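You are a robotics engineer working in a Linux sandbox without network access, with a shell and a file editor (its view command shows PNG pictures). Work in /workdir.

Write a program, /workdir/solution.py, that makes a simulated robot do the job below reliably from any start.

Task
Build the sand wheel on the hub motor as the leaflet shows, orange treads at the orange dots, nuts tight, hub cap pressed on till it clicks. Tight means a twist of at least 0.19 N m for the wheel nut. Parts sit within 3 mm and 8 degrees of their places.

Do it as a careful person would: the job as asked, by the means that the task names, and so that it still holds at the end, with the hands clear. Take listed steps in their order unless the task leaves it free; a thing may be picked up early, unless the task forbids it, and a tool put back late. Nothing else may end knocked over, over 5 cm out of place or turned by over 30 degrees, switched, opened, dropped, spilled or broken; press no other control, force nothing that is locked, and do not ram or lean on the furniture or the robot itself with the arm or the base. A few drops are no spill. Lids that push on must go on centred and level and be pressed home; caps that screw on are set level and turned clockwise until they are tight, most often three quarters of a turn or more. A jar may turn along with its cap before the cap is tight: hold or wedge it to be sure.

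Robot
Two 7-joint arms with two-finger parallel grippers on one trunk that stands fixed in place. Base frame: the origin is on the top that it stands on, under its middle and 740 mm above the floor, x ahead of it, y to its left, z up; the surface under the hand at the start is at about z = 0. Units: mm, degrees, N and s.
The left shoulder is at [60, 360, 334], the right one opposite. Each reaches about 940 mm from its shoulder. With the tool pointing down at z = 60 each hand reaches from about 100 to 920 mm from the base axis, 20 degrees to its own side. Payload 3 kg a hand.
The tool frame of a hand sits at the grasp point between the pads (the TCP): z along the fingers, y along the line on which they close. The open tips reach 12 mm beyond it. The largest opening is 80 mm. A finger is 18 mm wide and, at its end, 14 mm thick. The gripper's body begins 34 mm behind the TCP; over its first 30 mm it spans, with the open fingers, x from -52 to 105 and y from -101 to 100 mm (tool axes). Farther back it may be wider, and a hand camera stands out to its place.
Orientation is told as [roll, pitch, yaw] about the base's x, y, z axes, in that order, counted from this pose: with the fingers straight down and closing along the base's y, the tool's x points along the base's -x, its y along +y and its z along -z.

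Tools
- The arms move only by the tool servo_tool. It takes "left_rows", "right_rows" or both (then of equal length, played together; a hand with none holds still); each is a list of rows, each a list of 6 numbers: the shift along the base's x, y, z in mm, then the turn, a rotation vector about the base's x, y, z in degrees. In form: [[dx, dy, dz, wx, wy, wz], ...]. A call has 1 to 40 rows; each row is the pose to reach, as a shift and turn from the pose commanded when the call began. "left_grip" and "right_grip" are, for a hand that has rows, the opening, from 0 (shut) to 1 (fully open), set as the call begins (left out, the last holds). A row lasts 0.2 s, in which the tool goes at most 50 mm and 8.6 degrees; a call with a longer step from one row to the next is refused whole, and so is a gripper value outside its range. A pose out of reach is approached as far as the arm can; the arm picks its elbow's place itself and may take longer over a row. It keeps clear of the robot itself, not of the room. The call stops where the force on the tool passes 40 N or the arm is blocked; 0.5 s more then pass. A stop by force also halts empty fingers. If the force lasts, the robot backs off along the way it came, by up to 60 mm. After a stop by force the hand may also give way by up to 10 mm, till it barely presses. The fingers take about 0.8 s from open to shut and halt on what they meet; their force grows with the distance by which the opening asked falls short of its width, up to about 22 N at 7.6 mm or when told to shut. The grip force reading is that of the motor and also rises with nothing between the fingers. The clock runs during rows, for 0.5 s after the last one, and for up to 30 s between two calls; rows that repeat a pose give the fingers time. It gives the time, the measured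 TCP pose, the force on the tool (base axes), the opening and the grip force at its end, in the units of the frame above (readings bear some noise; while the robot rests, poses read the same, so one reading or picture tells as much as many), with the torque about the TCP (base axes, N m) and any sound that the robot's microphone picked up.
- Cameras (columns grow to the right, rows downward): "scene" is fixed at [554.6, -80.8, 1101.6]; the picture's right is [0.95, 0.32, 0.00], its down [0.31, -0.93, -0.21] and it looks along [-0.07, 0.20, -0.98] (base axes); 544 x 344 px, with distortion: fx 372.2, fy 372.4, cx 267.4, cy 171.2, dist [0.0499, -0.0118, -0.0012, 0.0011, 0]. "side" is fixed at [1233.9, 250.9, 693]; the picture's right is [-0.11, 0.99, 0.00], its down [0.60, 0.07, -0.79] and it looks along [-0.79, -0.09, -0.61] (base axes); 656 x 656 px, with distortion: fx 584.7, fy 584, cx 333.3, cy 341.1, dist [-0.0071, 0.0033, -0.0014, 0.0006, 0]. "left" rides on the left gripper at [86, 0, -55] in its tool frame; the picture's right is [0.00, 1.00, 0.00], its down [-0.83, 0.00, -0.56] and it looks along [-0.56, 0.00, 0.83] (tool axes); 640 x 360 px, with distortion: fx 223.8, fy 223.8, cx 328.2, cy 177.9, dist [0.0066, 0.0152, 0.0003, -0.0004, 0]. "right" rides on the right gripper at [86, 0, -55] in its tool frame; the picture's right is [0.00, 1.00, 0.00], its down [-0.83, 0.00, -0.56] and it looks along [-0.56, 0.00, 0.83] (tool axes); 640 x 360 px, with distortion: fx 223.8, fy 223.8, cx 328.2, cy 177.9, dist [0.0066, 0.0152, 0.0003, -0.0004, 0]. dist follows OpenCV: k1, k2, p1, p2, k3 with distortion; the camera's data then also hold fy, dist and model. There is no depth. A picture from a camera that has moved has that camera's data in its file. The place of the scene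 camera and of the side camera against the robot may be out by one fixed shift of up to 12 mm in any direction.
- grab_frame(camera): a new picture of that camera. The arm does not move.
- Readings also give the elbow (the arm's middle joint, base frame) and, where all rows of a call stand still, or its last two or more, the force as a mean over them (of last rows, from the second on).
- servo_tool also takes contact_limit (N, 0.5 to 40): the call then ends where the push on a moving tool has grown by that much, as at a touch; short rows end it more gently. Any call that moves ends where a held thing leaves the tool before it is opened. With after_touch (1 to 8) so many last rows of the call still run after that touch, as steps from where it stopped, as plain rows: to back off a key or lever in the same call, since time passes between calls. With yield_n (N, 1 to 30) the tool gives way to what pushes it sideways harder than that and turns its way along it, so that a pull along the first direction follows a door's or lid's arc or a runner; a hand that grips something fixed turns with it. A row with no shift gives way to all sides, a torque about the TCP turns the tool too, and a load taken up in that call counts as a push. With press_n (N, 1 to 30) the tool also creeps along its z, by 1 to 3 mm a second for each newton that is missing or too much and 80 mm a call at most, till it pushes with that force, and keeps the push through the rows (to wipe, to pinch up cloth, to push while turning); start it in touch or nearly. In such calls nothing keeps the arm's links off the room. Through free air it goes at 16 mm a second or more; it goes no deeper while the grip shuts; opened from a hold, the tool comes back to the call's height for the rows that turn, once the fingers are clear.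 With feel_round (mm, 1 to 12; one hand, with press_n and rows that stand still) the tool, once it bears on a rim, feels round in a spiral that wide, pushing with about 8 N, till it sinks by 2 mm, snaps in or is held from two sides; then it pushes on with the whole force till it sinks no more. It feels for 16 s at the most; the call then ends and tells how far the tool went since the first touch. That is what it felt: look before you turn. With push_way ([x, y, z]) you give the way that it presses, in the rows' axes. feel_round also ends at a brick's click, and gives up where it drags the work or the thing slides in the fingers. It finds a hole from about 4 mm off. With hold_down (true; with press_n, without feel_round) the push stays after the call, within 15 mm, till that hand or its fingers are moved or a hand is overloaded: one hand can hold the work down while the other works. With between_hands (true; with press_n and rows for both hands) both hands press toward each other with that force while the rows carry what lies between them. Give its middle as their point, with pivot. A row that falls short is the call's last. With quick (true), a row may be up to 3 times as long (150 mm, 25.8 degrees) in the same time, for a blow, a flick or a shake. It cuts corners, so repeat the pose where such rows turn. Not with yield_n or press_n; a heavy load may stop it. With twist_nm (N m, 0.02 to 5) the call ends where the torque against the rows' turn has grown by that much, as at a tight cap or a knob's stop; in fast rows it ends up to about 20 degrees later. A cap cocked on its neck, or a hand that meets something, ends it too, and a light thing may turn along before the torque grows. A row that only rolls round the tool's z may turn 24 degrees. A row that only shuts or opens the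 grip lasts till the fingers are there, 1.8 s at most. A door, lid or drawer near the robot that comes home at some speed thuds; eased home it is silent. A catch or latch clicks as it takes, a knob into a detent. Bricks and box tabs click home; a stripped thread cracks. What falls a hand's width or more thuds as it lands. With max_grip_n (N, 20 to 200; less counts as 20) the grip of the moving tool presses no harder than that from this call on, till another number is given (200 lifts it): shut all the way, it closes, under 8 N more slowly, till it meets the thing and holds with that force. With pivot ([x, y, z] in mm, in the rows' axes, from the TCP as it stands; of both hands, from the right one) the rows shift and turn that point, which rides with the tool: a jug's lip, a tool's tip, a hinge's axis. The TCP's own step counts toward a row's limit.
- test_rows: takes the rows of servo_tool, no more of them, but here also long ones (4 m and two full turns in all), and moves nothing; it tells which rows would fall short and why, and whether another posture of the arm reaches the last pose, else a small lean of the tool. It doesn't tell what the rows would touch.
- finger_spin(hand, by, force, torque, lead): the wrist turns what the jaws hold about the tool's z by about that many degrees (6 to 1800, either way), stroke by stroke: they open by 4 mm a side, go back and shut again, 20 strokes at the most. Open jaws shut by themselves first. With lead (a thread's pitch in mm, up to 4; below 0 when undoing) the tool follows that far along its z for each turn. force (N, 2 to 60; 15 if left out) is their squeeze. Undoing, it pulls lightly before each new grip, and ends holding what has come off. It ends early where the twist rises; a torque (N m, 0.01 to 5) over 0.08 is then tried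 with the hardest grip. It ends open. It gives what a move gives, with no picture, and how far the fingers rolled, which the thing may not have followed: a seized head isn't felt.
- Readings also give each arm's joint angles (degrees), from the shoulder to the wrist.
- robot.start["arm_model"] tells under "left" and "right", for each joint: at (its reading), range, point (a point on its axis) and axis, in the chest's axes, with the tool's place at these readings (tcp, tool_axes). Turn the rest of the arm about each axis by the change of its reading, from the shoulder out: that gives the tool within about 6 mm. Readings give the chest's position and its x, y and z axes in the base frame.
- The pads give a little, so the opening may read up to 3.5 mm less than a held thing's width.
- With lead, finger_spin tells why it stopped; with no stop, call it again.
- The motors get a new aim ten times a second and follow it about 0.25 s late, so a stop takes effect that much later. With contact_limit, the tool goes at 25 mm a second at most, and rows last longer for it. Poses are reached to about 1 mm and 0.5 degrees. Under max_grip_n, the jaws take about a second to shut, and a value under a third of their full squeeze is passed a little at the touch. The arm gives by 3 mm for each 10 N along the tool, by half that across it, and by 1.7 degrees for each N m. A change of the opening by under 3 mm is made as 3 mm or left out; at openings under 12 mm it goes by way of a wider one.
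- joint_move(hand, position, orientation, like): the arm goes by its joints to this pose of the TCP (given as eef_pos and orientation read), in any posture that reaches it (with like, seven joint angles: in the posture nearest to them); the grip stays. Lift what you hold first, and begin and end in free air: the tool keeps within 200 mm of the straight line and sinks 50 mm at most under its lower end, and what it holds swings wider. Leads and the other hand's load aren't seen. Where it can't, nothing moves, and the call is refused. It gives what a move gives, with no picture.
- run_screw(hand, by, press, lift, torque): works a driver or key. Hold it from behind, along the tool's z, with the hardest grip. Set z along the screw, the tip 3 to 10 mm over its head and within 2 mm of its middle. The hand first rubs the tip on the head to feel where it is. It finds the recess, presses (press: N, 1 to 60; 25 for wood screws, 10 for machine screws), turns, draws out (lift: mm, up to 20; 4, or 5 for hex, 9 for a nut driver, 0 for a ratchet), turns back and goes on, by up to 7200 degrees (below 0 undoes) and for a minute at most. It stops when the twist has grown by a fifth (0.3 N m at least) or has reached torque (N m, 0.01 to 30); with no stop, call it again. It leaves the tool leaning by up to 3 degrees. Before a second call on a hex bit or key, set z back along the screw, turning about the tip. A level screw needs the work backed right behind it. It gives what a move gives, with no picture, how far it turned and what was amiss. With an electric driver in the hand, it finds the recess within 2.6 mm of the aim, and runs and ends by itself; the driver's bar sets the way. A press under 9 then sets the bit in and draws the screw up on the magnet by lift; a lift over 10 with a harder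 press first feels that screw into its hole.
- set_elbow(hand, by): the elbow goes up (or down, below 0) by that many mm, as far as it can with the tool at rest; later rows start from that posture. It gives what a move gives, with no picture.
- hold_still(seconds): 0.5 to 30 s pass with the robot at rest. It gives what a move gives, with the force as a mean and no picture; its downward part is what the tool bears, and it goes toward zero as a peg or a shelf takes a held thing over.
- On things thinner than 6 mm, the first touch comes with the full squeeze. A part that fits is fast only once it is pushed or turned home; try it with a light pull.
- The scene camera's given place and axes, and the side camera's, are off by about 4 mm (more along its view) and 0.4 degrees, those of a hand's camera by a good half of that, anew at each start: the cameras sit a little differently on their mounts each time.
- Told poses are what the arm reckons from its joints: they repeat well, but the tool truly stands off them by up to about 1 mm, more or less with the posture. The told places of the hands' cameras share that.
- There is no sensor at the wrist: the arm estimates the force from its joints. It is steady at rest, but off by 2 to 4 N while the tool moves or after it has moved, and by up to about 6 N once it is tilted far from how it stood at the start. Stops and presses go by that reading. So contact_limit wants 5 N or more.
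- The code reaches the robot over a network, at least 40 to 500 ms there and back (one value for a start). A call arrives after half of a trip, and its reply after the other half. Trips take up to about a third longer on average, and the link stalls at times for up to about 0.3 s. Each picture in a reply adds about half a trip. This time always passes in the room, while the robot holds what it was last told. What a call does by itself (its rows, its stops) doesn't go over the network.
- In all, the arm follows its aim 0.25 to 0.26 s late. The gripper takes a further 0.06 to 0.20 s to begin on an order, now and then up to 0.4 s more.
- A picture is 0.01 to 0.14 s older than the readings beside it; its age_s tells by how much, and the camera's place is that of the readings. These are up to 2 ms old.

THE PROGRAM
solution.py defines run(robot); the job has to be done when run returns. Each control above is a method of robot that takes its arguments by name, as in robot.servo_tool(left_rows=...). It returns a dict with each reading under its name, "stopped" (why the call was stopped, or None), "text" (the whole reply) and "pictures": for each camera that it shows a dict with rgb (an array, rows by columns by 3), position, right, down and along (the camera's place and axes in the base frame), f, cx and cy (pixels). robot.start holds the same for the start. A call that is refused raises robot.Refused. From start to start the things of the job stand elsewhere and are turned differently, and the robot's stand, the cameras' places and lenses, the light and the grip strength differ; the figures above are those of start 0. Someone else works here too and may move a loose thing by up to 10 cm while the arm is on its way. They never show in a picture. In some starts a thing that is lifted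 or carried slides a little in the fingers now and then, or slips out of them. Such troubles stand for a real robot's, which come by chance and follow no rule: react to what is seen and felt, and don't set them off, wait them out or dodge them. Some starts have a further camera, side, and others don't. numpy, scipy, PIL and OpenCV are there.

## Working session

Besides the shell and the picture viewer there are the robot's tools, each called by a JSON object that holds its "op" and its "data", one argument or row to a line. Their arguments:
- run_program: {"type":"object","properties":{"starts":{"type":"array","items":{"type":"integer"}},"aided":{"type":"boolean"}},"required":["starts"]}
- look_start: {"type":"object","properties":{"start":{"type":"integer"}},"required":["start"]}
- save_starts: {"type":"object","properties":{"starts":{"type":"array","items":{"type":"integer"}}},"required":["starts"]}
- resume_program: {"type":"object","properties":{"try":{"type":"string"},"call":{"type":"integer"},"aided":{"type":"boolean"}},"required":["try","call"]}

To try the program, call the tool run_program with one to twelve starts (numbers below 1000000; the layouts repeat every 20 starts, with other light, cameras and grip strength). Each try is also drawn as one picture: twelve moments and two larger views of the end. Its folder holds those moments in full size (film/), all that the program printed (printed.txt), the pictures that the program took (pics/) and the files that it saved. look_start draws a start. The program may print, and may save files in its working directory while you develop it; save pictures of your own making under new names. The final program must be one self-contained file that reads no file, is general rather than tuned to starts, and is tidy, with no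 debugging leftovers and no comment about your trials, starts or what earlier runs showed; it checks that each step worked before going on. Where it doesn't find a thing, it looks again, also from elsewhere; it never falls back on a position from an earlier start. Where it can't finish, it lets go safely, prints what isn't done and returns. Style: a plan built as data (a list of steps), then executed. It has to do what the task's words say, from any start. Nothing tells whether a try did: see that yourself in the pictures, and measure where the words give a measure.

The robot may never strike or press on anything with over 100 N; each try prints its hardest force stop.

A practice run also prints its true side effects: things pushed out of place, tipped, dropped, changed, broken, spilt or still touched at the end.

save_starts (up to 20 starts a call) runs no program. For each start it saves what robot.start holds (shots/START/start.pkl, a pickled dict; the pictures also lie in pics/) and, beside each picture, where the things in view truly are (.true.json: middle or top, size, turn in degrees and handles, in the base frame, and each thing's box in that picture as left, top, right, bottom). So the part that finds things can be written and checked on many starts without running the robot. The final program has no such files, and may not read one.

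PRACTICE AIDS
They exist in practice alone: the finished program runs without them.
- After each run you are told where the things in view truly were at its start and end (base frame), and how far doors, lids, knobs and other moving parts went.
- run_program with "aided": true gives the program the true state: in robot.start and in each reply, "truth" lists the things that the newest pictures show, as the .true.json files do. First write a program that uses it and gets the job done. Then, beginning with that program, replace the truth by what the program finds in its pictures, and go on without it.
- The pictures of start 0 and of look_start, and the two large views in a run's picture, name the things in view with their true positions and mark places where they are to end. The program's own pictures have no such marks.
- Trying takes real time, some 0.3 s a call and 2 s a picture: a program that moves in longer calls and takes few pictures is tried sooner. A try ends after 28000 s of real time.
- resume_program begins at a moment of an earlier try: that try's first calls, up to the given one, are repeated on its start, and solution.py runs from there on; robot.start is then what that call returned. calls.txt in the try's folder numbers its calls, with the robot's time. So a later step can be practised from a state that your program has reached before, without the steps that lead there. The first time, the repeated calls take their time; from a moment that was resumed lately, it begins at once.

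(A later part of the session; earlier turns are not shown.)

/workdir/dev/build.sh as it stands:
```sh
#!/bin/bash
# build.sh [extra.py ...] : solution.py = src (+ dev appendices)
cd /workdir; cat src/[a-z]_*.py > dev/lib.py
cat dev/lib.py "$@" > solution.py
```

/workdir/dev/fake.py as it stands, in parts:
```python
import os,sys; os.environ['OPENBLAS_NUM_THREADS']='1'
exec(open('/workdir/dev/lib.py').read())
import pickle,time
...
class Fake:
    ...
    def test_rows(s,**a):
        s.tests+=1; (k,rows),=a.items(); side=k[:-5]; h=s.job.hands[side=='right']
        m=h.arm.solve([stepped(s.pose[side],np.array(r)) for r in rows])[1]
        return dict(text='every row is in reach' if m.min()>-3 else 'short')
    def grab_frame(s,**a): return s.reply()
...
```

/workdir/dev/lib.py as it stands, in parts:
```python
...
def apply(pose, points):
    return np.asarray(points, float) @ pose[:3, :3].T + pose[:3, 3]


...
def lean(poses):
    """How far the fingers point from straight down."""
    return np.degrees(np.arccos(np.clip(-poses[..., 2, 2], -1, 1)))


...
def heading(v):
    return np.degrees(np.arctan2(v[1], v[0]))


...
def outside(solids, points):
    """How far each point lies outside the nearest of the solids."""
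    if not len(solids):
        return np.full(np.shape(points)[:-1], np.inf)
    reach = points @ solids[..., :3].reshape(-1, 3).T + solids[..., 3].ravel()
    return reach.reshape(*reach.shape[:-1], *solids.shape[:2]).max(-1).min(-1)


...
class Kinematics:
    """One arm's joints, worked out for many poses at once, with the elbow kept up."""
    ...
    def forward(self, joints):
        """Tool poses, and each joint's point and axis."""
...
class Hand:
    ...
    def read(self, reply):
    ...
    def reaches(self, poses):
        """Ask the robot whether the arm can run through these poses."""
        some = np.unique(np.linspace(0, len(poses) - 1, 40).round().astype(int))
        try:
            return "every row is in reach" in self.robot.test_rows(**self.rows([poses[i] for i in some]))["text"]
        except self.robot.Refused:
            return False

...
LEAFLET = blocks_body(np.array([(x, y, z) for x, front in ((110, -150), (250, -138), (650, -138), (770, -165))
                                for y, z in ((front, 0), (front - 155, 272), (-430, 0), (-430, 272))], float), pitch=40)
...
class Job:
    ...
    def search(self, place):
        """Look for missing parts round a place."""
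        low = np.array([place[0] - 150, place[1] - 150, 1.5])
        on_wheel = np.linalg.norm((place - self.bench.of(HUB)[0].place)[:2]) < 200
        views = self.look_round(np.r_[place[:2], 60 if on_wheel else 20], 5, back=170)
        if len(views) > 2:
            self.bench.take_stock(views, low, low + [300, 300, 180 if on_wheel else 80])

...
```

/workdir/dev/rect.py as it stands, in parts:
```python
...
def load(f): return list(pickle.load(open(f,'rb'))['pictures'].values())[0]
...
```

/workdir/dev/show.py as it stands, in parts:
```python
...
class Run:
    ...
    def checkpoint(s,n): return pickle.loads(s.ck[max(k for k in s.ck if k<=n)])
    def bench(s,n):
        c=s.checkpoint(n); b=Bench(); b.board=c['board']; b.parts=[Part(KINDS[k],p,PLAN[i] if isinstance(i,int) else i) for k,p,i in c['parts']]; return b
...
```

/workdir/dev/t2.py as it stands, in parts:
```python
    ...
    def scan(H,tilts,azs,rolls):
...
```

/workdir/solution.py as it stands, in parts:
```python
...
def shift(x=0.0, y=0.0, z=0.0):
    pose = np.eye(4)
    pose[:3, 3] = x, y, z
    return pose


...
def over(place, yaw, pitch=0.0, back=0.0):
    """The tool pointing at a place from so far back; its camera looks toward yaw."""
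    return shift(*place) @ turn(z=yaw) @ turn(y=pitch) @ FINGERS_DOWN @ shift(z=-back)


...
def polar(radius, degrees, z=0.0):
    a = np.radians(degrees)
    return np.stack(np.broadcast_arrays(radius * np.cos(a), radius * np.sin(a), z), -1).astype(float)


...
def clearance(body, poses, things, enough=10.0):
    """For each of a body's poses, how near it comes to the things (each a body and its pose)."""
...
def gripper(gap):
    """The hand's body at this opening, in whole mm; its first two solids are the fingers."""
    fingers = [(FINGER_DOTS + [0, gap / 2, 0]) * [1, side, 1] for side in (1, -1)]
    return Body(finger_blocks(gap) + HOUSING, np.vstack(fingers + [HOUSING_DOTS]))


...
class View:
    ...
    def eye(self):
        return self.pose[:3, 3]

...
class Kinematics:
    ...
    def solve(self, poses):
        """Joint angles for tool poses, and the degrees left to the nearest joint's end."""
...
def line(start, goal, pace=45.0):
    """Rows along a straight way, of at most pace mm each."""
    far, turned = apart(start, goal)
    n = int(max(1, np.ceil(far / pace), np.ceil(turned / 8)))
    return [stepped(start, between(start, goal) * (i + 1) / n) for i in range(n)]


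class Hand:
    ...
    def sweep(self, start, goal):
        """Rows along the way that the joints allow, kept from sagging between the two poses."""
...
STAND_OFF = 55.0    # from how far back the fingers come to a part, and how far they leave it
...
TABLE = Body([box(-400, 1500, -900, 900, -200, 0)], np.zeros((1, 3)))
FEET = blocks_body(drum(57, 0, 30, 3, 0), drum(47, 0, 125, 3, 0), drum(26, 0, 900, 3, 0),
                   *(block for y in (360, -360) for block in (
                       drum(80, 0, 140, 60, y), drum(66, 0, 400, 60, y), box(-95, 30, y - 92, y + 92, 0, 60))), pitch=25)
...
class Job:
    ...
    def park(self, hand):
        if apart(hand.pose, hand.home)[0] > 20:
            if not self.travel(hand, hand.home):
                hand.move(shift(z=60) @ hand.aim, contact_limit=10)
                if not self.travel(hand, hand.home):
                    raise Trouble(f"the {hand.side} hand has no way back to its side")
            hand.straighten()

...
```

```bash
cd /workdir && cat > dev/scan.py <<'E'
import sys,re,pickle
exec(open('/workdir/dev/lib.py').read())
D=pickle.load(open(sys.argv[1],'rb'))
for n in dict.fromkeys(o['n'] for o in D['out']):
    for side in('left','right'):
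        O=[o for o in D['out'] if o['n']==n and o['side']==side]
        print(n,side,len(O),O[0]['total'] if O else 0,'ok',sum('every row' in o['text'] for o in O))
        for o in O[:int(sys.argv[2])]:
            T=o['tool']; m=re.search(r'\(row (\d+): ([^;]*); short by ([\d.]+)',o['text'])
            print(f"    c{o['cost']:.1f} z{T[2,3]:.0f} lean {lean(T):.0f} toward {heading(T[:3,2]):.0f} cam {heading(T[:3,0]):.0f} camup {T[2,0]:.1f} j{o['j'].round().astype(int)}",(m.group(1),o['rows'],m.group(2)[-14:],m.group(3)) if m else 'OK', o['text'][o['text'].find('from here')+10:][:60] if m else '')
E
python3 dev/scan.py runs/024_start3/scan.pkl 9
```

```text
3 left 4 4 ok 4
    c9.3 z22 lean 45 toward 141 cam 141 camup 0.7 j[ 49  15   0 168  11  42  -1] OK 
    c9.6 z22 lean 45 toward 121 cam 121 camup 0.7 j[ 56  15   0 168  -3  42   0] OK 
    c10.5 z18 lean 45 toward 141 cam 141 camup 0.7 j[ 49  16   0 168  11  41  -1] OK 
    c10.5 z18 lean 45 toward 121 cam 121 camup 0.7 j[ 56  16   0 168  -3  41   0] OK 
3 right 21 21 ok 7
    c2.4 z23 lean 15 toward 121 cam -59 camup -0.3 j[ 84  38   0 117  36  15 -71] ('26', 26, "e robot's body", '22.0')  it does with the tool turned by [4.0, 14.0, 3.0] degrees ab
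    c2.5 z23 lean 15 toward 141 cam -39 camup -0.3 j[ 83  39   0 114  35  23 -90] ('26', 26, "e robot's body", '33.0')  it does with the tool turned by [-1.0, 15.0, 3.0] degrees a
    c3.1 z23 lean 15 toward 101 cam -79 camup -0.3 j[ 85  38   0 119  28   9 -43] ('26', 26, "e robot's body", '37.0')  it does with the tool turned by [8.0, 12.0, 3.0] degrees ab
    c3.7 z19 lean 15 toward 141 cam -39 camup -0.3 j[ 83  39   0 114  35  22 -91] ('26', 26, "e robot's body", '33.0')  it does with the tool turned by [-1.0, 15.0, 3.0] degrees a
    c3.8 z19 lean 15 toward 121 cam -59 camup -0.3 j[ 84  39   0 117  36  15 -71] ('26', 26, "e robot's body", '22.0')  it does with the tool turned by [4.0, 14.0, 3.0] degrees ab
    c4.3 z23 lean 15 toward 161 cam -19 camup -0.3 j[  81   40    0  111   31   30 -107] ('26', 26, "e robot's body", '37.0')  it does with the tool turned by [14.0, -5.0, -4.0] degrees 
    c5.9 z22 lean 45 toward 141 cam 141 camup 0.7 j[ 76  40   0 113  85  40  40] OK 
    c5.9 z22 lean 45 toward 161 cam 161 camup 0.7 j[ 73  44   0 106  65  51  40] OK 
    c6.0 z22 lean 45 toward -179 cam -179 camup 0.7 j[72 49  0 96 48 64 38] ('26', 26, "e robot's body", '32.0') 
7 left 0 0 ok 0
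7 right 4 4 ok 1
    c2.7 z23 lean 15 toward 102 cam -78 camup -0.3 j[ 92  37   0 123  27   6 -37] ('22', 27, ' the other arm', '12.0')  it does with the tool turned by [15.0, 3.0, 0.0] degrees ab
    c3.5 z23 lean 15 toward 82 cam -98 camup -0.3 j[ 87  37   0 124 -17   4  22] ('22', 27, ' the other arm', '29.0')  it does with the tool turned by [15.0, -2.0, 0.0] degrees a
    c6.5 z22 lean 30 toward 82 cam -98 camup -0.5 j[ 93  40   0 130  16 -20  -6] OK 
    c11.2 z22 lean 45 toward 102 cam 102 camup 0.7 j[ 89  37   0 116 153  20  16] ('28', 28, "e robot's body", '11.0')  it does with the tool turned by [9.0, 10.0, 7.0] degrees ab
14 left 1 1 ok 1
    c10.7 z22 lean 45 toward 143 cam 143 camup 0.7 j[ 80  16   0 165  43  45  -1] OK 
14 right 64 64 ok 8
    c1.5 z19 lean 0 toward 123 cam -57 camup -0.0 j[ 93  32   0 128   0  20 -30] ('21', 27, ' the other arm', '12.0') d would fall short: row 21, 22, 23, 24, 25, 26, 27 (row 21: 
    c1.5 z19 lean 0 toward 103 cam -77 camup -0.0 j[ 93  32   0 128   0  20 -10] ('21', 27, ' the other arm', '11.0') d would fall short: row 21, 22, 23, 24, 25, 26, 27 (row 21: 
    c1.5 z19 lean 0 toward 83 cam -97 camup -0.0 j[ 93  32   0 128   0  20  10] ('21', 27, ' the other arm', '11.0') d would fall short: row 21, 22, 23, 24, 25, 26, 27 (row 21: 
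    c1.5 z19 lean 0 toward 63 cam -117 camup -0.0 j[ 93  32   0 128   0  20  30] ('21', 27, ' the other arm', '11.0') d would fall short: row 21, 22, 23, 24, 25, 26, 27 (row 21: 
    c1.6 z23 lean 0 toward 123 cam -57 camup -0.0 j[ 93  31   0 128   0  20 -30] ('21', 27, ' the other arm', '17.0') d would fall short: row 21, 22, 23, 24, 25, 26, 27 (row 21: 
    c1.6 z23 lean 0 toward 103 cam -77 camup -0.0 j[ 93  31   0 128   0  20 -10] ('21', 27, ' the other arm', '16.0') d would fall short: row 21, 22, 23, 24, 25, 26, 27 (row 21: 
    c1.6 z23 lean 0 toward 83 cam -97 camup -0.0 j[ 93  31   0 128   0  20  10] ('21', 27, ' the other arm', '16.0') d would fall short: row 21, 22, 23, 24, 25, 26, 27 (row 21: 
    c1.6 z23 lean 0 toward 63 cam -117 camup -0.0 j[ 93  31   0 128   0  20  30] ('20', 27, ' the other arm', '34.0') d would fall short: row 20, 21, 22, 23, 24, 25, 26, 27 (row 
    c1.6 z19 lean 0 toward 143 cam -37 camup -0.0 j[ 93  32   0 128   0  20 -50] ('21', 27, ' the other arm', '15.0')  it does with the tool turned by [12.0, -9.0, 0.0] degrees a
17 left 0 0 ok 0
17 right 2 2 ok 0
    c4.2 z21 lean 15 toward 102 cam -78 camup -0.3 j[ 91  37   0 123  28   6 -38] ('22', 27, ' the other arm', '9.0')  it does with the tool turned by [17.0, 24.0, 5.0] degrees a
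    c8.0 z21 lean 30 toward 82 cam -98 camup -0.5 j[ 92  41   0 129  15 -20  -5] ('28', 28, "e robot's body", '5.0')  it does with the tool turned by [2.0, 13.0, 8.0] degrees ab
19 left 0 0 ok 0
19 right 4 4 ok 0
    c2.6 z24 lean 15 toward 112 cam -68 camup -0.3 j[ 91  37   0 122  35   9 -56] ('22', 27, ' the other arm', '11.0')  it does with the tool turned by [12.0, 27.0, 5.0] degrees a
    c2.7 z24 lean 15 toward 92 cam -88 camup -0.3 j[ 89  37   0 124  10   4 -13] ('22', 27, ' the other arm', '18.0')  it does with the tool turned by [15.0, 0.0, 0.0] degrees ab
    c5.6 z23 lean 45 toward 152 cam 152 camup 0.7 j[ 80  39   0 114  81  43  38] ('26', 26, "e robot's body", '41.0') 
    c9.8 z16 lean 45 toward 152 cam 152 camup 0.7 j[ 80  40   0 114  81  43  37] ('26', 26, "e robot's body", '41.0')  it does with the tool turned by [14.0, 26.0, 0.0] degrees a
0 left 0 0 ok 0
0 right 6 6 ok 4
    c1.4 z21 lean 15 toward 133 cam -47 camup -0.3 j[ 90  35   0 124  45  15 -86] OK 
    c1.5 z21 lean 15 toward 113 cam -67 camup -0.3 j[ 92  35   0 125  44   8 -65] OK 
    c1.7 z21 lean 15 toward 93 cam -87 camup -0.3 j[ 91  35   0 129  23   2 -25] OK 
    c3.1 z21 lean 30 toward 153 cam 153 camup 0.5 j[ 85  36   0 120  68  30  50] ('26', 26, "e robot's body", '18.0')  it does with the tool turned by [7.0, 13.0, 0.0] degrees ab
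    c3.2 z21 lean 30 toward 133 cam 133 camup 0.5 j[ 89  35   0 121  87  21  53] ('26', 26, "e robot's body", '7.0')  it does with the tool turned by [1.0, 14.0, 5.0] degrees ab
    c7.2 z21 lean 15 toward 73 cam -107 camup -0.3 j[ 84  35   0 127 -38   4  48] OK 
```

```bash
cd /workdir && cat > dev/t7.py <<'E'

import pickle,time
def run(robot):
    job=Job(robot); out=[]; rng=np.random.default_rng(int(robot.start['pictures']['scene']['rgb'].sum()))
    for h in job.hands: job.park(h)
    while len(out)<700:
        h=job.hands[rng.random()<0.65]
        p=np.array([rng.uniform(10,220),rng.uniform(100,280),22])
        if np.hypot(p[0]-60,p[1]-360)<105: continue
        T=over(p,rng.uniform(0,360),rng.uniform(-35,56))
        j,m=h.arm.solve(T)
        if m[0]<-1: continue
        g=gripper(44)
        if clearance(g,T,[(TABLE,np.eye(4))])[0]<0: continue
        c=clearance(g,T,[(FEET,np.eye(4))],60.)[0]
        if c<-12 or (c>45 and rng.random()<0.5): continue
        so=T@shift(z=-STAND_OFF); up=shift(40,-20,80)@so
        rows=h.sweep(h.aim,up)+line(up,so)+line(so,T)
        some=np.unique(np.linspace(0,len(rows)-1,40).round().astype(int))
        try: text=robot.test_rows(**h.rows([rows[i] for i in some]))['text']
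        except robot.Refused as e: text='REF '+str(e)
        out.append(dict(side=h.side,tool=T,text=text,rows=len(some),j=j[0],m=m[0],c=c,poses=[rows[i] for i in some][-8:]))
    pickle.dump(dict(out=out,start={k:v for k,v in robot.start.items() if k not in('pictures','truth')}),open('scan.pkl','wb'))
E
echo "import os; os.environ['OPENBLAS_NUM_THREADS']=os.environ['OMP_NUM_THREADS']='1'" > /tmp/head.py; bash dev/build.sh dev/t7.py; cat /tmp/head.py solution.py > /tmp/s.py; cp /tmp/s.py solution.py; python3 -c "import sklearn" ; python3 -c "import torch"
```

```text
Traceback (most recent call last):
  File "<string>", line 1, in <module>
    import sklearn
ModuleNotFoundError: No module named 'sklearn'
Traceback (most recent call last):
  File "<string>", line 1, in <module>
    import torch
ModuleNotFoundError: No module named 'torch'
```

{"op": "run_program", "data": {
  "starts": [3,7,14,17],
  "aided": true
}}

```text
start 3: the program ran to its end; ended at 108 s after 704 calls; force stops 0; side effects: none; picture: runs/025_start3/film.png
truly, at the start (base frame, mm): slotted rim middle [712.0, -38.0, 25.0], turned -160.0 degrees; orange tread middle [687.0, 89.0, 41.0], turned 90.0 degrees; black tread middle [770.0, 89.0, 41.0], turned 90.0 degrees; black tread middle [556.0, 39.0, 40.0], turned -177.0 degrees; orange tread middle [599.0, 212.0, 29.0], turned 114.0 degrees; black tread middle [866.0, 189.0, 15.0], turned 99.0 degrees; black tread middle [655.0, 225.0, 14.0], turned -124.0 degrees; orange tread middle [213.0, 89.0, 41.0], turned 90.0 degrees; black tread middle [322.0, 43.0, 40.0], turned 19.0 degrees; black tread middle [130.0, 89.0, 41.0], turned 90.0 degrees; outer rim middle [188.0, -38.0, 23.0], turned 165.0 degrees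; wheel nut middle [302.0, 181.0, 23.0], turned -135.0 degrees; wheel nut middle [277.0, 128.0, 23.0], turned 157.0 degrees; wheel nut middle [218.0, 252.0, 12.0], turned 61.0 degrees; hub cap middle [138.0, 247.0, 12.0], turned -103.0 degrees; hub motor middle [450.0, 10.0, 71.0], turned 180.0 degrees
truly, at the end (base frame, mm): slotted rim middle [712.0, -38.0, 25.0], turned -160.0 degrees; orange tread middle [687.0, 89.0, 41.0], turned 90.0 degrees; black tread middle [770.0, 89.0, 41.0], turned 90.0 degrees; black tread middle [556.0, 39.0, 40.0], turned -177.0 degrees; orange tread middle [599.0, 212.0, 29.0], turned 114.0 degrees; black tread middle [866.0, 189.0, 15.0], turned 99.0 degrees; black tread middle [655.0, 225.0, 14.0], turned -124.0 degrees; orange tread middle [213.0, 89.0, 41.0], turned 90.0 degrees; black tread middle [322.0, 43.0, 40.0], turned 19.0 degrees; black tread middle [130.0, 89.0, 41.0], turned 90.0 degrees; outer rim middle [188.0, -38.0, 23.0], turned 165.0 degrees; wheel nut middle [302.0, 181.0, 23.0], turned -135.0 degrees; wheel nut middle [277.0, 128.0, 23.0], turned 157.0 degrees; wheel nut middle [218.0, 252.0, 12.0], turned 61.0 degrees; hub cap middle [138.0, 247.0, 12.0], turned -103.0 degrees; wheel leaflet middle [432.0, -275.0, 133.0], turned 172.0 degrees

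start 7: the program ran to its end; ended at 90 s after 704 calls; force stops 0; side effects: none; picture: runs/025_start7/film.png
truly, at the start (base frame, mm): slotted rim middle [712.0, -38.0, 25.0], turned -160.0 degrees; orange tread middle [687.0, 89.0, 41.0], turned 90.0 degrees; black tread middle [770.0, 89.0, 41.0], turned 90.0 degrees; black tread middle [537.0, 98.0, 25.0], turned -168.0 degrees; orange tread middle [479.0, 234.0, 14.0], turned -95.0 degrees; black tread middle [734.0, 242.0, 14.0], turned 15.0 degrees; black tread middle [682.0, 246.0, 14.0], turned 134.0 degrees; orange tread middle [213.0, 89.0, 41.0], turned 90.0 degrees; black tread middle [296.0, 89.0, 41.0], turned 90.0 degrees; black tread middle [130.0, 89.0, 41.0], turned 90.0 degrees; outer rim middle [188.0, -38.0, 23.0], turned 165.0 degrees; wheel nut middle [315.0, 152.0, 23.0], turned 180.0 degrees; wheel nut middle [260.0, 134.0, 23.0], turned 166.0 degrees; wheel nut middle [221.0, 209.0, 12.0], turned -51.0 degrees; hub cap middle [73.0, 232.0, 12.0], turned -172.0 degrees; wheel leaflet middle [464.0, -259.0, 133.0], turned -175.0 degrees
truly, at the end (base frame, mm): slotted rim middle [712.0, -38.0, 25.0], turned -160.0 degrees; orange tread middle [687.0, 89.0, 41.0], turned 90.0 degrees; black tread middle [770.0, 89.0, 41.0], turned 90.0 degrees; black tread middle [537.0, 98.0, 25.0], turned -168.0 degrees; orange tread middle [479.0, 234.0, 14.0], turned -95.0 degrees; black tread middle [734.0, 242.0, 14.0], turned 15.0 degrees; black tread middle [682.0, 246.0, 14.0], turned 134.0 degrees; orange tread middle [213.0, 89.0, 41.0], turned 90.0 degrees; black tread middle [296.0, 89.0, 41.0], turned 90.0 degrees; black tread middle [130.0, 89.0, 41.0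], turned 90.0 degrees; outer rim middle [188.0, -38.0, 23.0], turned 165.0 degrees; wheel nut middle [315.0, 152.0, 23.0], turned 180.0 degrees; wheel nut middle [260.0, 134.0, 23.0], turned 166.0 degrees; wheel nut middle [221.0, 209.0, 12.0], turned -51.0 degrees; hub cap middle [73.0, 232.0, 12.0], turned -172.0 degrees; wheel leaflet middle [464.0, -259.0, 133.0], turned -175.0 degrees

start 14: the program ran to its end; ended at 125 s after 704 calls; force stops 0; side effects: none; picture: runs/025_start14/film.png
truly, at the start (base frame, mm): slotted rim middle [712.0, -38.0, 25.0], turned -160.0 degrees; orange tread middle [687.0, 90.0, 41.0], turned 90.0 degrees; black tread middle [770.0, 90.0, 41.0], turned 90.0 degrees; black tread middle [559.0, 70.0, 40.0], turned -80.0 degrees; orange tread middle [542.0, 129.0, 25.0], turned 173.0 degrees; black tread middle [757.0, 214.0, 20.0], turned 127.0 degrees; black tread middle [635.0, 125.0, 25.0], turned -170.0 degrees; orange tread middle [213.0, 89.0, 41.0], turned 90.0 degrees; black tread middle [357.0, 75.0, 25.0], turned 10.0 degrees; black tread middle [130.0, 89.0, 41.0], turned 90.0 degrees; outer rim middle [188.0, -38.0, 23.0], turned 165.0 degrees; wheel nut middle [315.0, 152.0, 23.0], turned -180.0 degrees; wheel nut middle [292.0, 236.0, 12.0], turned 91.0 degrees; wheel nut middle [213.0, 208.0, 12.0], turned 174.0 degrees; hub cap middle [33.0, 172.0, 12.0], turned -164.0 degrees; wheel leaflet middle [468.0, -276.0, 133.0], turned 171.0 degrees
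truly, at the end (base frame, mm): slotted rim middle [712.0, -38.0, 25.0], turned -160.0 degrees; orange tread middle [687.0, 90.0, 41.0], turned 90.0 degrees; black tread middle [770.0, 90.0, 41.0], turned 90.0 degrees; black tread middle [559.0, 70.0, 40.0], turned -80.0 degrees; orange tread middle [542.0, 129.0, 25.0], turned 173.0 degrees; black tread middle [757.0, 214.0, 20.0], turned 127.0 degrees; black tread middle [635.0, 125.0, 25.0], turned -170.0 degrees; orange tread middle [213.0, 89.0, 41.0], turned 90.0 degrees; black tread middle [357.0, 75.0, 25.0], turned 10.0 degrees; black tread middle [130.0, 89.0, 41.0], turned 90.0 degrees; outer rim middle [188.0, -38.0, 23.0], turned 165.0 degrees; wheel nut middle [315.0, 152.0, 23.0], turned -180.0 degrees; wheel nut middle [292.0, 236.0, 12.0], turned 91.0 degrees; wheel nut middle [213.0, 208.0, 12.0], turned 174.0 degrees; hub cap middle [33.0, 172.0, 12.0], turned -164.0 degrees; wheel leaflet middle [468.0, -276.0, 133.0], turned 171.0 degrees

start 17: the program ran to its end; ended at 131 s after 704 calls; force stops 0; side effects: none; picture: runs/025_start17/film.png
truly, at the start (base frame, mm): slotted rim middle [712.0, -38.0, 25.0], turned -160.0 degrees; orange tread middle [687.0, 89.0, 41.0], turned 90.0 degrees; black tread middle [770.0, 89.0, 41.0], turned 90.0 degrees; black tread middle [556.0, 65.0, 40.0], turned 137.0 degrees; orange tread middle [601.0, 230.0, 14.0], turned 71.0 degrees; black tread middle [799.0, 187.0, 40.0], turned 103.0 degrees; black tread middle [663.0, 211.0, 29.0], turned 69.0 degrees; orange tread middle [213.0, 89.0, 41.0], turned 90.0 degrees; black tread middle [296.0, 89.0, 41.0], turned 90.0 degrees; black tread middle [130.0, 89.0,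 41.0], turned 90.0 degrees; outer rim middle [188.0, -38.0, 23.0], turned 165.0 degrees; wheel nut middle [318.0, 178.0, 23.0], turned -150.0 degrees; wheel nut middle [273.0, 216.0, 12.0], turned -81.0 degrees; wheel nut middle [166.0, 250.0, 12.0], turned 51.0 degrees; hub cap middle [80.0, 235.0, 12.0], turned 89.0 degrees; wheel leaflet middle [435.0, -274.0, 133.0], turned 178.0 degrees
truly, at the end (base frame, mm): slotted rim middle [712.0, -38.0, 25.0], turned -160.0 degrees; orange tread middle [687.0, 89.0, 41.0], turned 90.0 degrees; black tread middle [770.0, 89.0, 41.0], turned 90.0 degrees; black tread middle [556.0, 65.0, 40.0], turned 137.0 degrees; orange tread middle [601.0, 230.0, 14.0], turned 71.0 degrees; black tread middle [799.0, 187.0, 40.0], turned 103.0 degrees; black tread middle [663.0, 211.0, 29.0], turned 69.0 degrees; orange tread middle [213.0, 89.0, 41.0], turned 90.0 degrees; black tread middle [296.0, 89.0, 41.0], turned 90.0 degrees; black tread middle [130.0, 89.0, 41.0], turned 90.0 degrees; outer rim middle [188.0, -38.0, 23.0], turned 165.0 degrees; wheel nut middle [318.0, 178.0, 23.0], turned -150.0 degrees; wheel nut middle [273.0, 216.0, 12.0], turned -81.0 degrees; wheel nut middle [166.0, 250.0, 12.0], turned 51.0 degrees; hub cap middle [80.0, 235.0, 12.0], turned 89.0 degrees; wheel leaflet middle [435.0, -274.0, 133.0], turned 178.0 degrees
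```

```bash
cd /workdir && cat > dev/scan2.py <<'E'
import sys,re,pickle,glob,collections
exec(open('/workdir/dev/lib.py').read())
np.set_printoptions(precision=1,suppress=True,linewidth=200)
O=[]
for f in glob.glob('/workdir/runs/025_*/scan.pkl'):
    D=pickle.load(open(f,'rb')); K={s:Kinematics(D['start'],s) for s in('left','right')}
    for o in D['out']:
        o['K']=K[o['side']]; m=re.search(r'short: row ([\d, ]+) \(row (\d+): ([^;]*); short by ([\d.]+)',o['text'])
        o['ok']='every row' in o['text']; o['why']=m.group(3) if m else ('ok' if o['ok'] else o['text'][:40])
        o['bad']=[int(x) for x in m.group(1).split(',')] if m else []; o['lastok']=o['ok'] or (bool(m) and o['rows'] not in o['bad'])
        O.append(o)
if __name__=='__main__':
    print(D['start']['chest position'],K['left'].points, K['left'].low,K['left'].high)
    for side in('left','right'):
        S=[o for o in O if o['side']==side]; print(side,len(S),collections.Counter(o['why'] for o in S),sum(o['lastok'] for o in S))
        for lo,hi in((-12,-6),(-6,0),(0,5),(5,10),(10,20),(20,30),(30,45),(45,99)):
            s=[o for o in S if lo<=o['c']<hi]; print('  c',lo,hi,dict(collections.Counter(o['why'][-12:] for o in s)))
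        for lo,hi in((-1,1),(1,3),(3,5),(5,8),(8,15),(15,199)):
            s=[o for o in S if lo<=o['m']<hi and o['c']>15]; print('  m',lo,hi,dict(collections.Counter(o['why'][-12:] for o in s)))
E
python3 dev/scan2.py
```

```text
[-0.0, -0.0, 334.0] [[ 60.  360.  334. ]
 [ 60.  360.  334. ]
 [ 40.6 360.5 649.4]
 [122.9 355.7 654.5]
 [506.9 333.6 575.1]
 [506.9 333.6 575.1]
 [594.8 328.7 468.1]] [-164.  -99. -164.    6. -164.  -33. -209.] [164.  99. 164. 174. 164. 179. 119.]
left 779 Counter({'ok': 365, "the arm would meet the robot's body": 147, 'joint 2, 4 at its end (1 is at the shoulder)': 141, 'joint 4 at its end (1 is at the shoulder)': 123, 'joint 4, 6 at its end (1 is at the shoulder)': 1, 'joint 3, 7 at its end (1 is at the shoulder)': 1, 'joint 4, 7 at its end (1 is at the shoulder)': 1}) 413
  c -12 -6 {'ok': 8, "robot's body": 26, 'he shoulder)': 21}
  c -6 0 {'ok': 20, "robot's body": 38, 'he shoulder)': 33}
  c 0 5 {'he shoulder)': 33, "robot's body": 21, 'ok': 17}
  c 5 10 {'he shoulder)': 25, 'ok': 26, "robot's body": 19}
  c 10 20 {'he shoulder)': 64, 'ok': 63, "robot's body": 27}
  c 20 30 {'ok': 58, 'he shoulder)': 39, "robot's body": 10}
  c 30 45 {"robot's body": 5, 'ok': 87, 'he shoulder)': 44}
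  c 45 99 {'ok': 86, 'he shoulder)': 8, "robot's body": 1}
  m -1 1 {'ok': 22, "robot's body": 4, 'he shoulder)': 5}
  m 1 3 {"robot's body": 5, 'ok': 29, 'he shoulder)': 13}
  m 3 5 {'he shoulder)': 36, "robot's body": 12, 'ok': 34}
  m 5 8 {'he shoulder)': 45, 'ok': 44, "robot's body": 3}
  m 8 15 {"robot's body": 5, 'ok': 93, 'he shoulder)': 29}
  m 15 199 {'ok': 38}
right 2021 Counter({'ok': 1135, "the arm would meet the robot's body": 529, 'the arm would meet the other arm': 353, 'the arm is stretched': 3, 'joint 1, 2 at its end (1 is at the shoulder)': 1}) 1206
  c -12 -6 {"robot's body": 98, 'he other arm': 78, 'ok': 31, 'he shoulder)': 1, 'is stretched': 2}
  c -6 0 {'ok': 39, 'he other arm': 60, "robot's body": 140}
  c 0 5 {'ok': 56, "robot's body": 95, 'he other arm': 47}
  c 5 10 {"robot's body": 70, 'ok': 58, 'he other arm': 41, 'is stretched': 1}
  c 10 20 {"robot's body": 109, 'ok': 181, 'he other arm': 72}
  c 20 30 {"robot's body": 17, 'he other arm': 41, 'ok': 245}
  c 30 45 {'ok': 321, 'he other arm': 13}
  c 45 99 {'ok': 204, 'he other arm': 1}
  m -1 1 {'ok': 3, 'he other arm': 4}
  m 1 3 {'ok': 8, 'he other arm': 2}
  m 3 5 {"robot's body": 1, 'ok': 7}
  m 5 8 {'ok': 16, 'he other arm': 3}
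  m 8 15 {'ok': 39, 'he other arm': 4, "robot's body": 1}
  m 15 199 {"robot's body": 49, 'he other arm': 76, 'ok': 815}
```

```bash
cd /workdir && cat > dev/scan3.py <<'E'
__name__='x'
exec(open('/workdir/dev/scan2.py').read())
def feats(o):
    T=o['tool']; P=o['K'].forward(o['j'])[1][0]
    pts={'tcp':[[0,0,0]],'fing':[[0,55,-10],[0,-55,-10]],'body':[[0,y,-70] for y in(-80,-40,0,40,80)],'bodyend':[[0,y,-70] for y in(-100,-50,0,50,100)],'cam':[[87,0,-60]],'box':[[-40,0,-67]],'fl':[[0,0,-120]],'l7':[[0,0,-165]],'l6':[[0,0,-215]]}
    W={k:apply(T,v) for k,v in pts.items()}; W['wr']=P[4:5]; W['fore']=np.linspace(P[4],P[3],8)[1:]
    f={}
    for k,w in W.items():
        for n,c in(('T',(0,0)),('L',(60,360))):
            d=np.linalg.norm(w[:,:2]-c,axis=1); f[k+n]=d.min()
    f['m']=o['m']; f['c']=o['c']
    return f
for side in('right','left'):
    S=[o for o in O if o['side']==side and (o['lastok'] or 'meet' in o['why'])]; F=[feats(o) for o in S]; names=list(F[0]); X=np.array([[f[k] for k in names] for f in F]); y=np.array([o['lastok'] for o in S])
    th=np.full(len(names),-1e9)
    for it in range(14):
        best=(0,)
        for i in range(len(names)):
            t=th.copy(); t[i]=-1e9; rest=(X>t).all(1)
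            for v in np.r_[-1e9,np.unique(X[:,i].round())[:150]]:
                a=((rest&(X[:,i]>v))==y).mean()-(0.002 if v>-1e8 and th[i]<-1e8 else 0)
                if a>best[0]: best=(a,i,v)
        th[best[1]]=best[2]
    p=(X>th).all(1)
    print(side,len(S),y.mean(),(p==y).mean(),'false ok',(p&~y).sum(),'false no',(~p&y).sum(),{n:t for n,t in zip(names,th) if t>-1e8})
    for n in names:
        i=names.index(n); print('   ',n,np.percentile(X[y,i],[0,1,5]),end=';')
    print()
E
python3 dev/scan3.py
```

```text
right 2017 0.5979176995537928 0.9176995537927616 false ok 67 false no 99 {'bodyL': np.float64(133.0), 'camL': np.float64(122.0), 'flL': np.float64(174.0), 'l6L': np.float64(191.0), 'foreT': np.float64(25.0)}
    tcpT [102.7 121.7 141.4];    tcpL [132.  142.2 162. ];    fingT [ 65.5  87.6 104. ];    fingL [111.4 122.3 140.3];    bodyT [62.  70.9 85.6];    bodyL [124.7 129.8 136.3];    bodyendT [42.1 52.8 73.5];    bodyendL [105.2 110.9 120.2];    camT [ 59.1  74.2 100.1];    camL [118.1 127.9 138.6];    boxT [ 80.  103.5 131.8];    boxL [118.2 132.4 155.6];    flT [114.5 124.8 140.6];    flL [162.1 174.4 191.8];    l7T [100.2 115.3 131.2];    l7L [151.5 173.1 191.2];    l6T [ 80.6 100.5 120.7];    l6L [136.4 168.9 190.7];    wrT [30.9 54.7 79.1];    wrL [178.8 212.2 233.8];    foreT [ 1.  27.  50.5];    foreL [210.4 242.5 263. ];    m [-0.6  1.9  9.4];    c [-12.  -10.1  -2.8];
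left 553 0.7468354430379747 0.9367088607594937 false ok 30 false no 5 {'tcpL': np.float64(147.0), 'fingT': np.float64(73.0), 'bodyT': np.float64(69.0), 'bodyL': np.float64(134.0), 'flL': np.float64(203.0), 'wrL': np.float64(179.0)}
    tcpT [107.  122.1 146.4];    tcpL [146.8 151.9 166.7];    fingT [ 74.3  86.2 103.1];    fingL [120.5 132.1 142.3];    bodyT [69.8 72.3 86.4];    bodyL [128.1 136.  142.7];    bodyendT [50.  53.4 68.8];    bodyendL [108.5 117.8 126. ];    camT [ 69.1  82.4 113.5];    camL [122.5 129.7 140.4];    boxT [ 99.3 109.5 127.9];    boxL [165.4 173.6 194.1];    flT [111.  121.4 137.7];    flL [193.9 203.6 215.6];    l7T [ 94.1 108.4 122.1];    l7L [177.  196.3 224.5];    l6T [ 79.3  87.9 104.4];    l6L [159.2 186.4 231.4];    wrT [115.1 120.6 142.8];    wrL [180.9 187.8 195. ];    foreT [122.6 133.6 150.9];    foreL [127.  127.8 130.7];    m [-1.  -0.9  0.5];    c [-11.7  -9.   -3.8];
```

```bash
cd /workdir && cat > dev/t7.py <<'E'

import pickle,time
def run(robot):
    job=Job(robot); out=[]
    cap=[t for t in robot.start['truth'] if t['name']=='hub cap']; 
    k=int(robot.start['pictures']['scene']['rgb'].sum())%1
    for h in job.hands: job.park(h)
    for p0,back in(((80,235),0),((80,235),6),((60,235),6),((110,243),3)):
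      for h in job.hands:
        for pitch in(-40,-35,-30,-25,-20,-15,20,25,30,35,40,45,50,55):
          for toward in range(50,171,10):
            p=np.array([*p0,21.])-polar(back+2,toward)
            T=over(p,toward+(180 if pitch>0 else 0),pitch)
            j,m=h.arm.solve(T)
            if m[0]<-1 or clearance(gripper(40),T,[(TABLE,np.eye(4))])[0]<0: continue
            so=T@shift(z=-STAND_OFF); up=shift(40,-20,80)@so
            rows=h.sweep(h.aim,up)+line(up,so)+line(so,T)
            some=np.unique(np.linspace(0,len(rows)-1,40).round().astype(int))
            try: text=robot.test_rows(**h.rows([rows[i] for i in some]))['text']
            except robot.Refused as e: text='REF '+str(e)
            out.append(dict(side=h.side,tool=T,text=text,rows=len(some),j=j[0],m=m[0],p=(*p0,back),pitch=pitch,toward=toward,c=clearance(gripper(40),T,[(FEET,np.eye(4))],60.)[0]))
    pickle.dump(dict(out=out,start={k:v for k,v in robot.start.items() if k not in('pictures','truth')}),open('scan.pkl','wb'))
E
bash dev/build.sh dev/t7.py; cat /tmp/head.py solution.py > /tmp/s.py; cp /tmp/s.py solution.py
```

```text
(no output)
```

{"op": "run_program", "data": {
  "starts": [17],
  "aided": true
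}}

```text
start 17: the program ran to its end; ended at 141 s after 788 calls; force stops 0; side effects: none; picture: runs/026_start17/film.png
truly, at the start (base frame, mm): slotted rim middle [712.0, -38.0, 25.0], turned -160.0 degrees; orange tread middle [687.0, 89.0, 41.0], turned 90.0 degrees; black tread middle [770.0, 89.0, 41.0], turned 90.0 degrees; black tread middle [556.0, 65.0, 40.0], turned 137.0 degrees; orange tread middle [601.0, 230.0, 14.0], turned 71.0 degrees; black tread middle [799.0, 187.0, 40.0], turned 103.0 degrees; black tread middle [663.0, 211.0, 29.0], turned 69.0 degrees; orange tread middle [213.0, 89.0, 41.0], turned 90.0 degrees; black tread middle [296.0, 89.0, 41.0], turned 90.0 degrees; black tread middle [130.0, 89.0, 41.0], turned 90.0 degrees; outer rim middle [188.0, -38.0, 23.0], turned 165.0 degrees; wheel nut middle [318.0, 178.0, 23.0], turned -150.0 degrees; wheel nut middle [273.0, 216.0, 12.0], turned -81.0 degrees; wheel nut middle [166.0, 250.0, 12.0], turned 51.0 degrees; hub cap middle [80.0, 235.0, 12.0], turned 89.0 degrees; wheel leaflet middle [435.0, -274.0, 133.0], turned 178.0 degrees
truly, at the end (base frame, mm): slotted rim middle [712.0, -38.0, 25.0], turned -160.0 degrees; orange tread middle [687.0, 89.0, 41.0], turned 90.0 degrees; black tread middle [770.0, 89.0, 41.0], turned 90.0 degrees; black tread middle [556.0, 65.0, 40.0], turned 137.0 degrees; orange tread middle [601.0, 230.0, 14.0], turned 71.0 degrees; black tread middle [799.0, 187.0, 40.0], turned 103.0 degrees; black tread middle [663.0, 211.0, 29.0], turned 69.0 degrees; orange tread middle [213.0, 89.0, 41.0], turned 90.0 degrees; black tread middle [296.0, 89.0, 41.0], turned 90.0 degrees; black tread middle [130.0,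 89.0, 41.0], turned 90.0 degrees; outer rim middle [188.0, -38.0, 23.0], turned 165.0 degrees; wheel nut middle [318.0, 178.0, 23.0], turned -150.0 degrees; wheel nut middle [273.0, 216.0, 12.0], turned -81.0 degrees; wheel nut middle [166.0, 250.0, 12.0], turned 51.0 degrees; hub cap middle [80.0, 235.0, 12.0], turned 89.0 degrees; wheel leaflet middle [435.0, -274.0, 133.0], turned 178.0 degrees
```

```bash
cd /workdir && sed -i "s#runs/025_\*#runs/'+(sys.argv[1] if len(sys.argv)>1 else '025')+'_*#" dev/scan2.py && cat > dev/scan4.py <<'E'
__name__='x'
exec(open('/workdir/dev/scan2.py').read())
for p in dict.fromkeys(o['p'] for o in O):
    for side in('left','right'):
        S=[o for o in O if o['p']==p and o['side']==side]; print(p,side,len(S))
        for pitch in dict.fromkeys(o['pitch'] for o in S):
            row={o['toward']:o for o in S if o['pitch']==pitch}
            def c(o):
                if o is None: return '    '
                if o['ok']: return f"*{o['c']:+.0f}".rjust(4)
                if o['lastok']: return '  ok'
                s=float(re.search(r'short by ([\d.]+)',o['text']).group(1)); return (('B' if 'body' in o['why'] else 'A' if 'other' in o['why'] else 'J')+(f'{s:.0f}' if len(o['bad'])==1 else '')).rjust(4)
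            print(f'  {pitch:4d}',''.join(c(row.get(t))+' ' for t in range(50,171,10)))
E
python3 dev/scan4.py 026
```

```text
(80, 235, 0) left 50
    40    B    B    B  B30  B28  B26  B30    B    B    J    J           
    45    B    B    B  B15  B13  B11  B14  B16  B16  B26    B    B    B 
    50    B    B    B *-17  *+7 *+12 *+11  *+9   B3  B24    B    B    B 
    55    B    B    B   ok  *-8 *+19 *+19 *+17 *+14  B23    B    B    B 
(80, 235, 0) right 143
   -30                *+14 *+21 *+25 *+23   B3   B7    B    B    B    A 
   -25    B    B  B19  B15   B9   B8  B13  B18  B21    B    B    B    B 
   -20    B    B    B    B       B25    B    B    B    B    B    B    B 
   -15    B    B    B    B    B    B    B    B    B    B    B    B    B 
    20    A    B    B    B         B    B    B    B    B    B    B    B 
    25    B    B    B    B    B    B    B    B    B    B    B    B    B 
    30    B    B    B    B    B    B    B    B    B    B    B    B    A 
    35    B    B    B    B    B    B    B    B    A    B    B    B    B 
    40    B    B    B            B26  B29    B    B  B30    B    B    B 
    45    B    B    B            B11  B14  B16  B16  B25    B    B    B 
    50    B    B    B           *+12 *+11  *+9   B3  B23    B    B    B 
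    55    B    B    B           *+19 *+19 *+17 *+14   B9    B    B    B 
(80, 235, 6) left 51
    40    B  B22  B22  B21  B18  B17  B19  B22  B22  B21    J    B      
    45    B    B    B   B7   B5   B3   B6   B7   B8   B7    B    B    B 
    50    B    B    B *-20  *+4 *+18 *+17 *+15 *+14 *+14  B30    B    B 
    55    B    B    B    B *-10 *+19 *+21 *+20 *+17 *+19  B28    B    B 
(80, 235, 6) right 145
   -30                *+18 *+26 *+30 *+29 *+25 *+21   B3    B    B    B 
   -25    B    B   B5 *+15 *+20 *+21 *+21   B3   B7  B24    B    B    B 
   -20    B    B  B22  B17   B9   B8  B14  B19  B24  B27    B    B    B 
   -15    B    B    B    B    B  B30    B    B    B    B    B    B    B 
    20    A    B    B    B    B    B    B    B    B    B    B    B    B 
    25    B    B    B    B    B    B    B    B    B    B    B    B    B 
    30    B    B    B    B    B    B    B    B    B    B    B    B    A 
    35    B    B    B    B    B    B    B    B    B    B    B    B    B 
    40    B    B  B22            B17  B19  B22  B22  B21    B    B    B 
    45    B    B    B            *+9   B6   B7   B8   B7    B    B    B 
    50    B    B    B           *+18 *+17 *+15 *+14 *+14  B29    B    B 
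    55    B    B    B           *+19 *+21 *+20 *+17 *+19  B28    B    B 
(60, 235, 6) left 50
    40    B    B    B  B19  B18  B21  B23  B24  B22    J    B           
    45    B    B    B    B   B5   B7   B8   B9   B8    B    B    B    B 
    50    B    B    B    B *-11 *+13 *+12 *+10 *+11  B30    B    B    B 
    55    B    B    B    B *-23  *+0 *+18 *+17 *+15  B29    B    B    B 
(60, 235, 6) right 147
   -30                  ok *+26 *+28 *+25 *+20   B5    B    B    A    A 
   -25    B  B26   B3 *+14 *+20 *+19   B6   B9  B25    B    B    B    B 
   -20    B    B  B19  B13   B9  B16  B23  B27  B30    B    B    B    B 
   -15    B    B    B    B    B    B    B    B    B    B    B    B    B 
    20    A    B    B    B    B    B    B    B    B    B    B    B    B 
    25    A    B    B    B    B    B    B    B    B    B    B    B    B 
    30    B    B    B    B    B    B    B    B    B    B    B    B    A 
    35    B    B    B    B    B    B    B    B    A    B    B    B    A 
    40    B    B    B            B21  B23  B24    A    B    B    B    B 
    45    B    B    B             B7   B8   B9   B8    B    B    B    B 
    50    B    B    B    B      *+13 *+12 *+10 *+11  B30    B    B    B 
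    55    B    B    B    B       *+0 *+18 *+17 *+15  B28    B    B    B 
(110, 243, 3) left 51
    40         J  B26  B28  B26  B25  B22  B24  B25  B28  B26    B    J 
    45    B    B  B11  B13  B11  B10   B8   B9  B11  B13  B11  B29    B 
    50    B    B   ok  *+6 *+12 *+14 *+16 *+13 *+11 *+11 *+13  B28    B 
    55    B    B    B  *-9 *+16 *+20 *+21 *+20 *+18 *+15 *+18  B25    B 
(110, 243, 3) right 147
   -30    B    B  B26  *+9 *+22 *+27 *+28 *+27 *+24 *+20 *+17    B    B 
   -25    B    B  B30  B14  B10   B6 *+20   B3   B9  B13  B15    B    B 
   -20    B    B    B    B  B29  B23  B16  B19  B26    B    B    B    B 
   -15    A    B    B    B    B    B    B    B    B    B    B    B    B 
    20    A    B    B    B         B    B    B    B    B    B    B    B 
    25    B    B    B    B    B    B    B    B    B    B    B    B    B 
    30    B    B    B    B    B    B    B    B    B    B    B    B    B 
    35    B    B    B    B    B    B    B    B    B    B    B    B    B 
    40    B    B  B25            B24  B22  B23  B25  B26  B26    B    B 
    45    B    B  B10             B9   B7   B8  B10  B11  B11  B27    B 
    50    B    B   ok           *+14 *+16 *+13 *+11 *+11 *+13  B26    B 
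    55    B    B    B           *+20 *+21 *+20 *+18 *+15 *+18  B24    B 
```

```bash
cd /workdir && cat > /tmp/q.py <<'E'
exec(open('/workdir/dev/show.py').read())
np.set_printoptions(precision=0,suppress=True,linewidth=200)
R=Run('023_start56'); c=R.checkpoint(220); K=Kinematics(c['start'],'right'); b=R.bench(220)
for n in(194,220,271):
    T=R.meta[n]['tool']
    for d in(0,40,55):
        j=K.solve(T@shift(z=d))[0]; P=K.forward(j)[1][0]
        mid=P[4]+np.linspace(0,0.6,4)[:,None]*(P[3]-P[4])
        print(n,d,(T@shift(z=d))[:3,3],T[:3,2]*100,j[0],'wr',P[4],'el',P[3],outside(LEAFLET.solids,mid)-65)
print([t for m in R.meta.values() for t in m['truth'] or [] if 'leaflet' in t['name']][0])
E
python3 /tmp/q.py; grep -h "got " runs/023_start*/log.txt | sed 's/.*j\[//; s/\]//' | awk '{print $3}' | sort -n | awk '{a[NR]=$1} END{print a[1],a[int(NR*.1)],a[int(NR*.5)],a[int(NR*.9)],a[NR]}'; ls runs/023_start56/film
```

```text
194 0 [665.  69. 267.] [ 30.  63. -72.] [ 35.  26.   0. 102.  61.  23. -77.] wr [521. -32. 406.] el [ 234. -236.  581.] [228. 210. 192. 174.]
194 40 [677.  94. 238.] [ 30.  63. -72.] [ 37.  33.   0.  97.  62.  22. -77.] wr [532.  -7. 378.] el [ 252. -217.  556.] [235. 217. 198. 179.]
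194 55 [681. 103. 227.] [ 30.  63. -72.] [ 37.  35.   0.  94.  62.  21. -76.] wr [537.   2. 367.] el [ 258. -210.  546.] [238. 219. 200. 181.]
220 0 [688.  30. 214.] [ -1.  98. -20.] [  19.   40.    0.   94.   95.   68. -133.] wr [ 625. -161.  315.] el [ 311. -271.  523.] [ 71.  72.  74. 103.]
220 40 [687.  69. 206.] [ -1.  98. -20.] [  23.   43.    0.   90.   97.   66. -132.] wr [ 624. -122.  306.] el [ 314. -253.  509.] [100.  98.  95.  93.]
220 55 [687.  84. 203.] [ -1.  98. -20.] [  24.   44.    0.   88.   98.   65. -132.] wr [ 623. -107.  302.] el [ 315. -245.  503.] [111. 107. 103.  99.]
271 0 [684.  31. 218.] [  6.  97. -23.] [  21.   37.    0.   98.   98.   63. -135.] wr [ 608. -152.  326.] el [ 299. -269.  537.] [ 84.  85.  85. 116.]
271 40 [686.  70. 209.] [  6.  97. -23.] [  24.   41.    0.   93.   99.   61. -134.] wr [ 610. -113.  316.] el [ 304. -250.  521.] [113. 109. 106. 102.]
271 55 [687.  84. 206.] [  6.  97. -23.] [  25.   42.    0.   91.  100.   60. -133.] wr [611. -99. 312.] el [ 306. -243.  514.] [124. 118. 113. 108.]
{'name': 'wheel leaflet', 'centre': [503.0, -233.0, 133.0], 'size': [420.0, 193.0, 265.0], 'yaw': 180.0, 'tilt': 0, 'foot_top_z': [0.0, 265.0]}
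-118 -31 6 34 141
00_0s.png
01_24s.png
02_56s.png
03_75s.png
04_101s.png
05_158s.png
06_199s.png
07_250s.png
08_316s.png
09_376s.png
10_469s.png
11_574s.png
```

```bash
cd /workdir && cat > solution.py <<'E'
def run(robot):
    s=robot.start
    for k in s:
        if 'joint' in k or 'elbow' in k or 'eef' in k or 'force' in k or k=='stopped': print(k,s[k])
    for c in('scene','side','right'):
        try: robot.grab_frame(camera=c)
        except robot.Refused as e: print(e)
E
sed -n '156,160p;218,223p' runs/023_start56/calls.txt
```

```text
156 294.7 s servo_tool
157 295.0 s grab_frame
158 300.1 s test_rows
159 304.9 s servo_tool
160 305.3 s test_rows
218 420.9 s test_rows
219 425.7 s servo_tool
220 425.9 s grab_frame
221 428.7 s servo_tool
222 431.3 s servo_tool
223 433.0 s servo_tool
```

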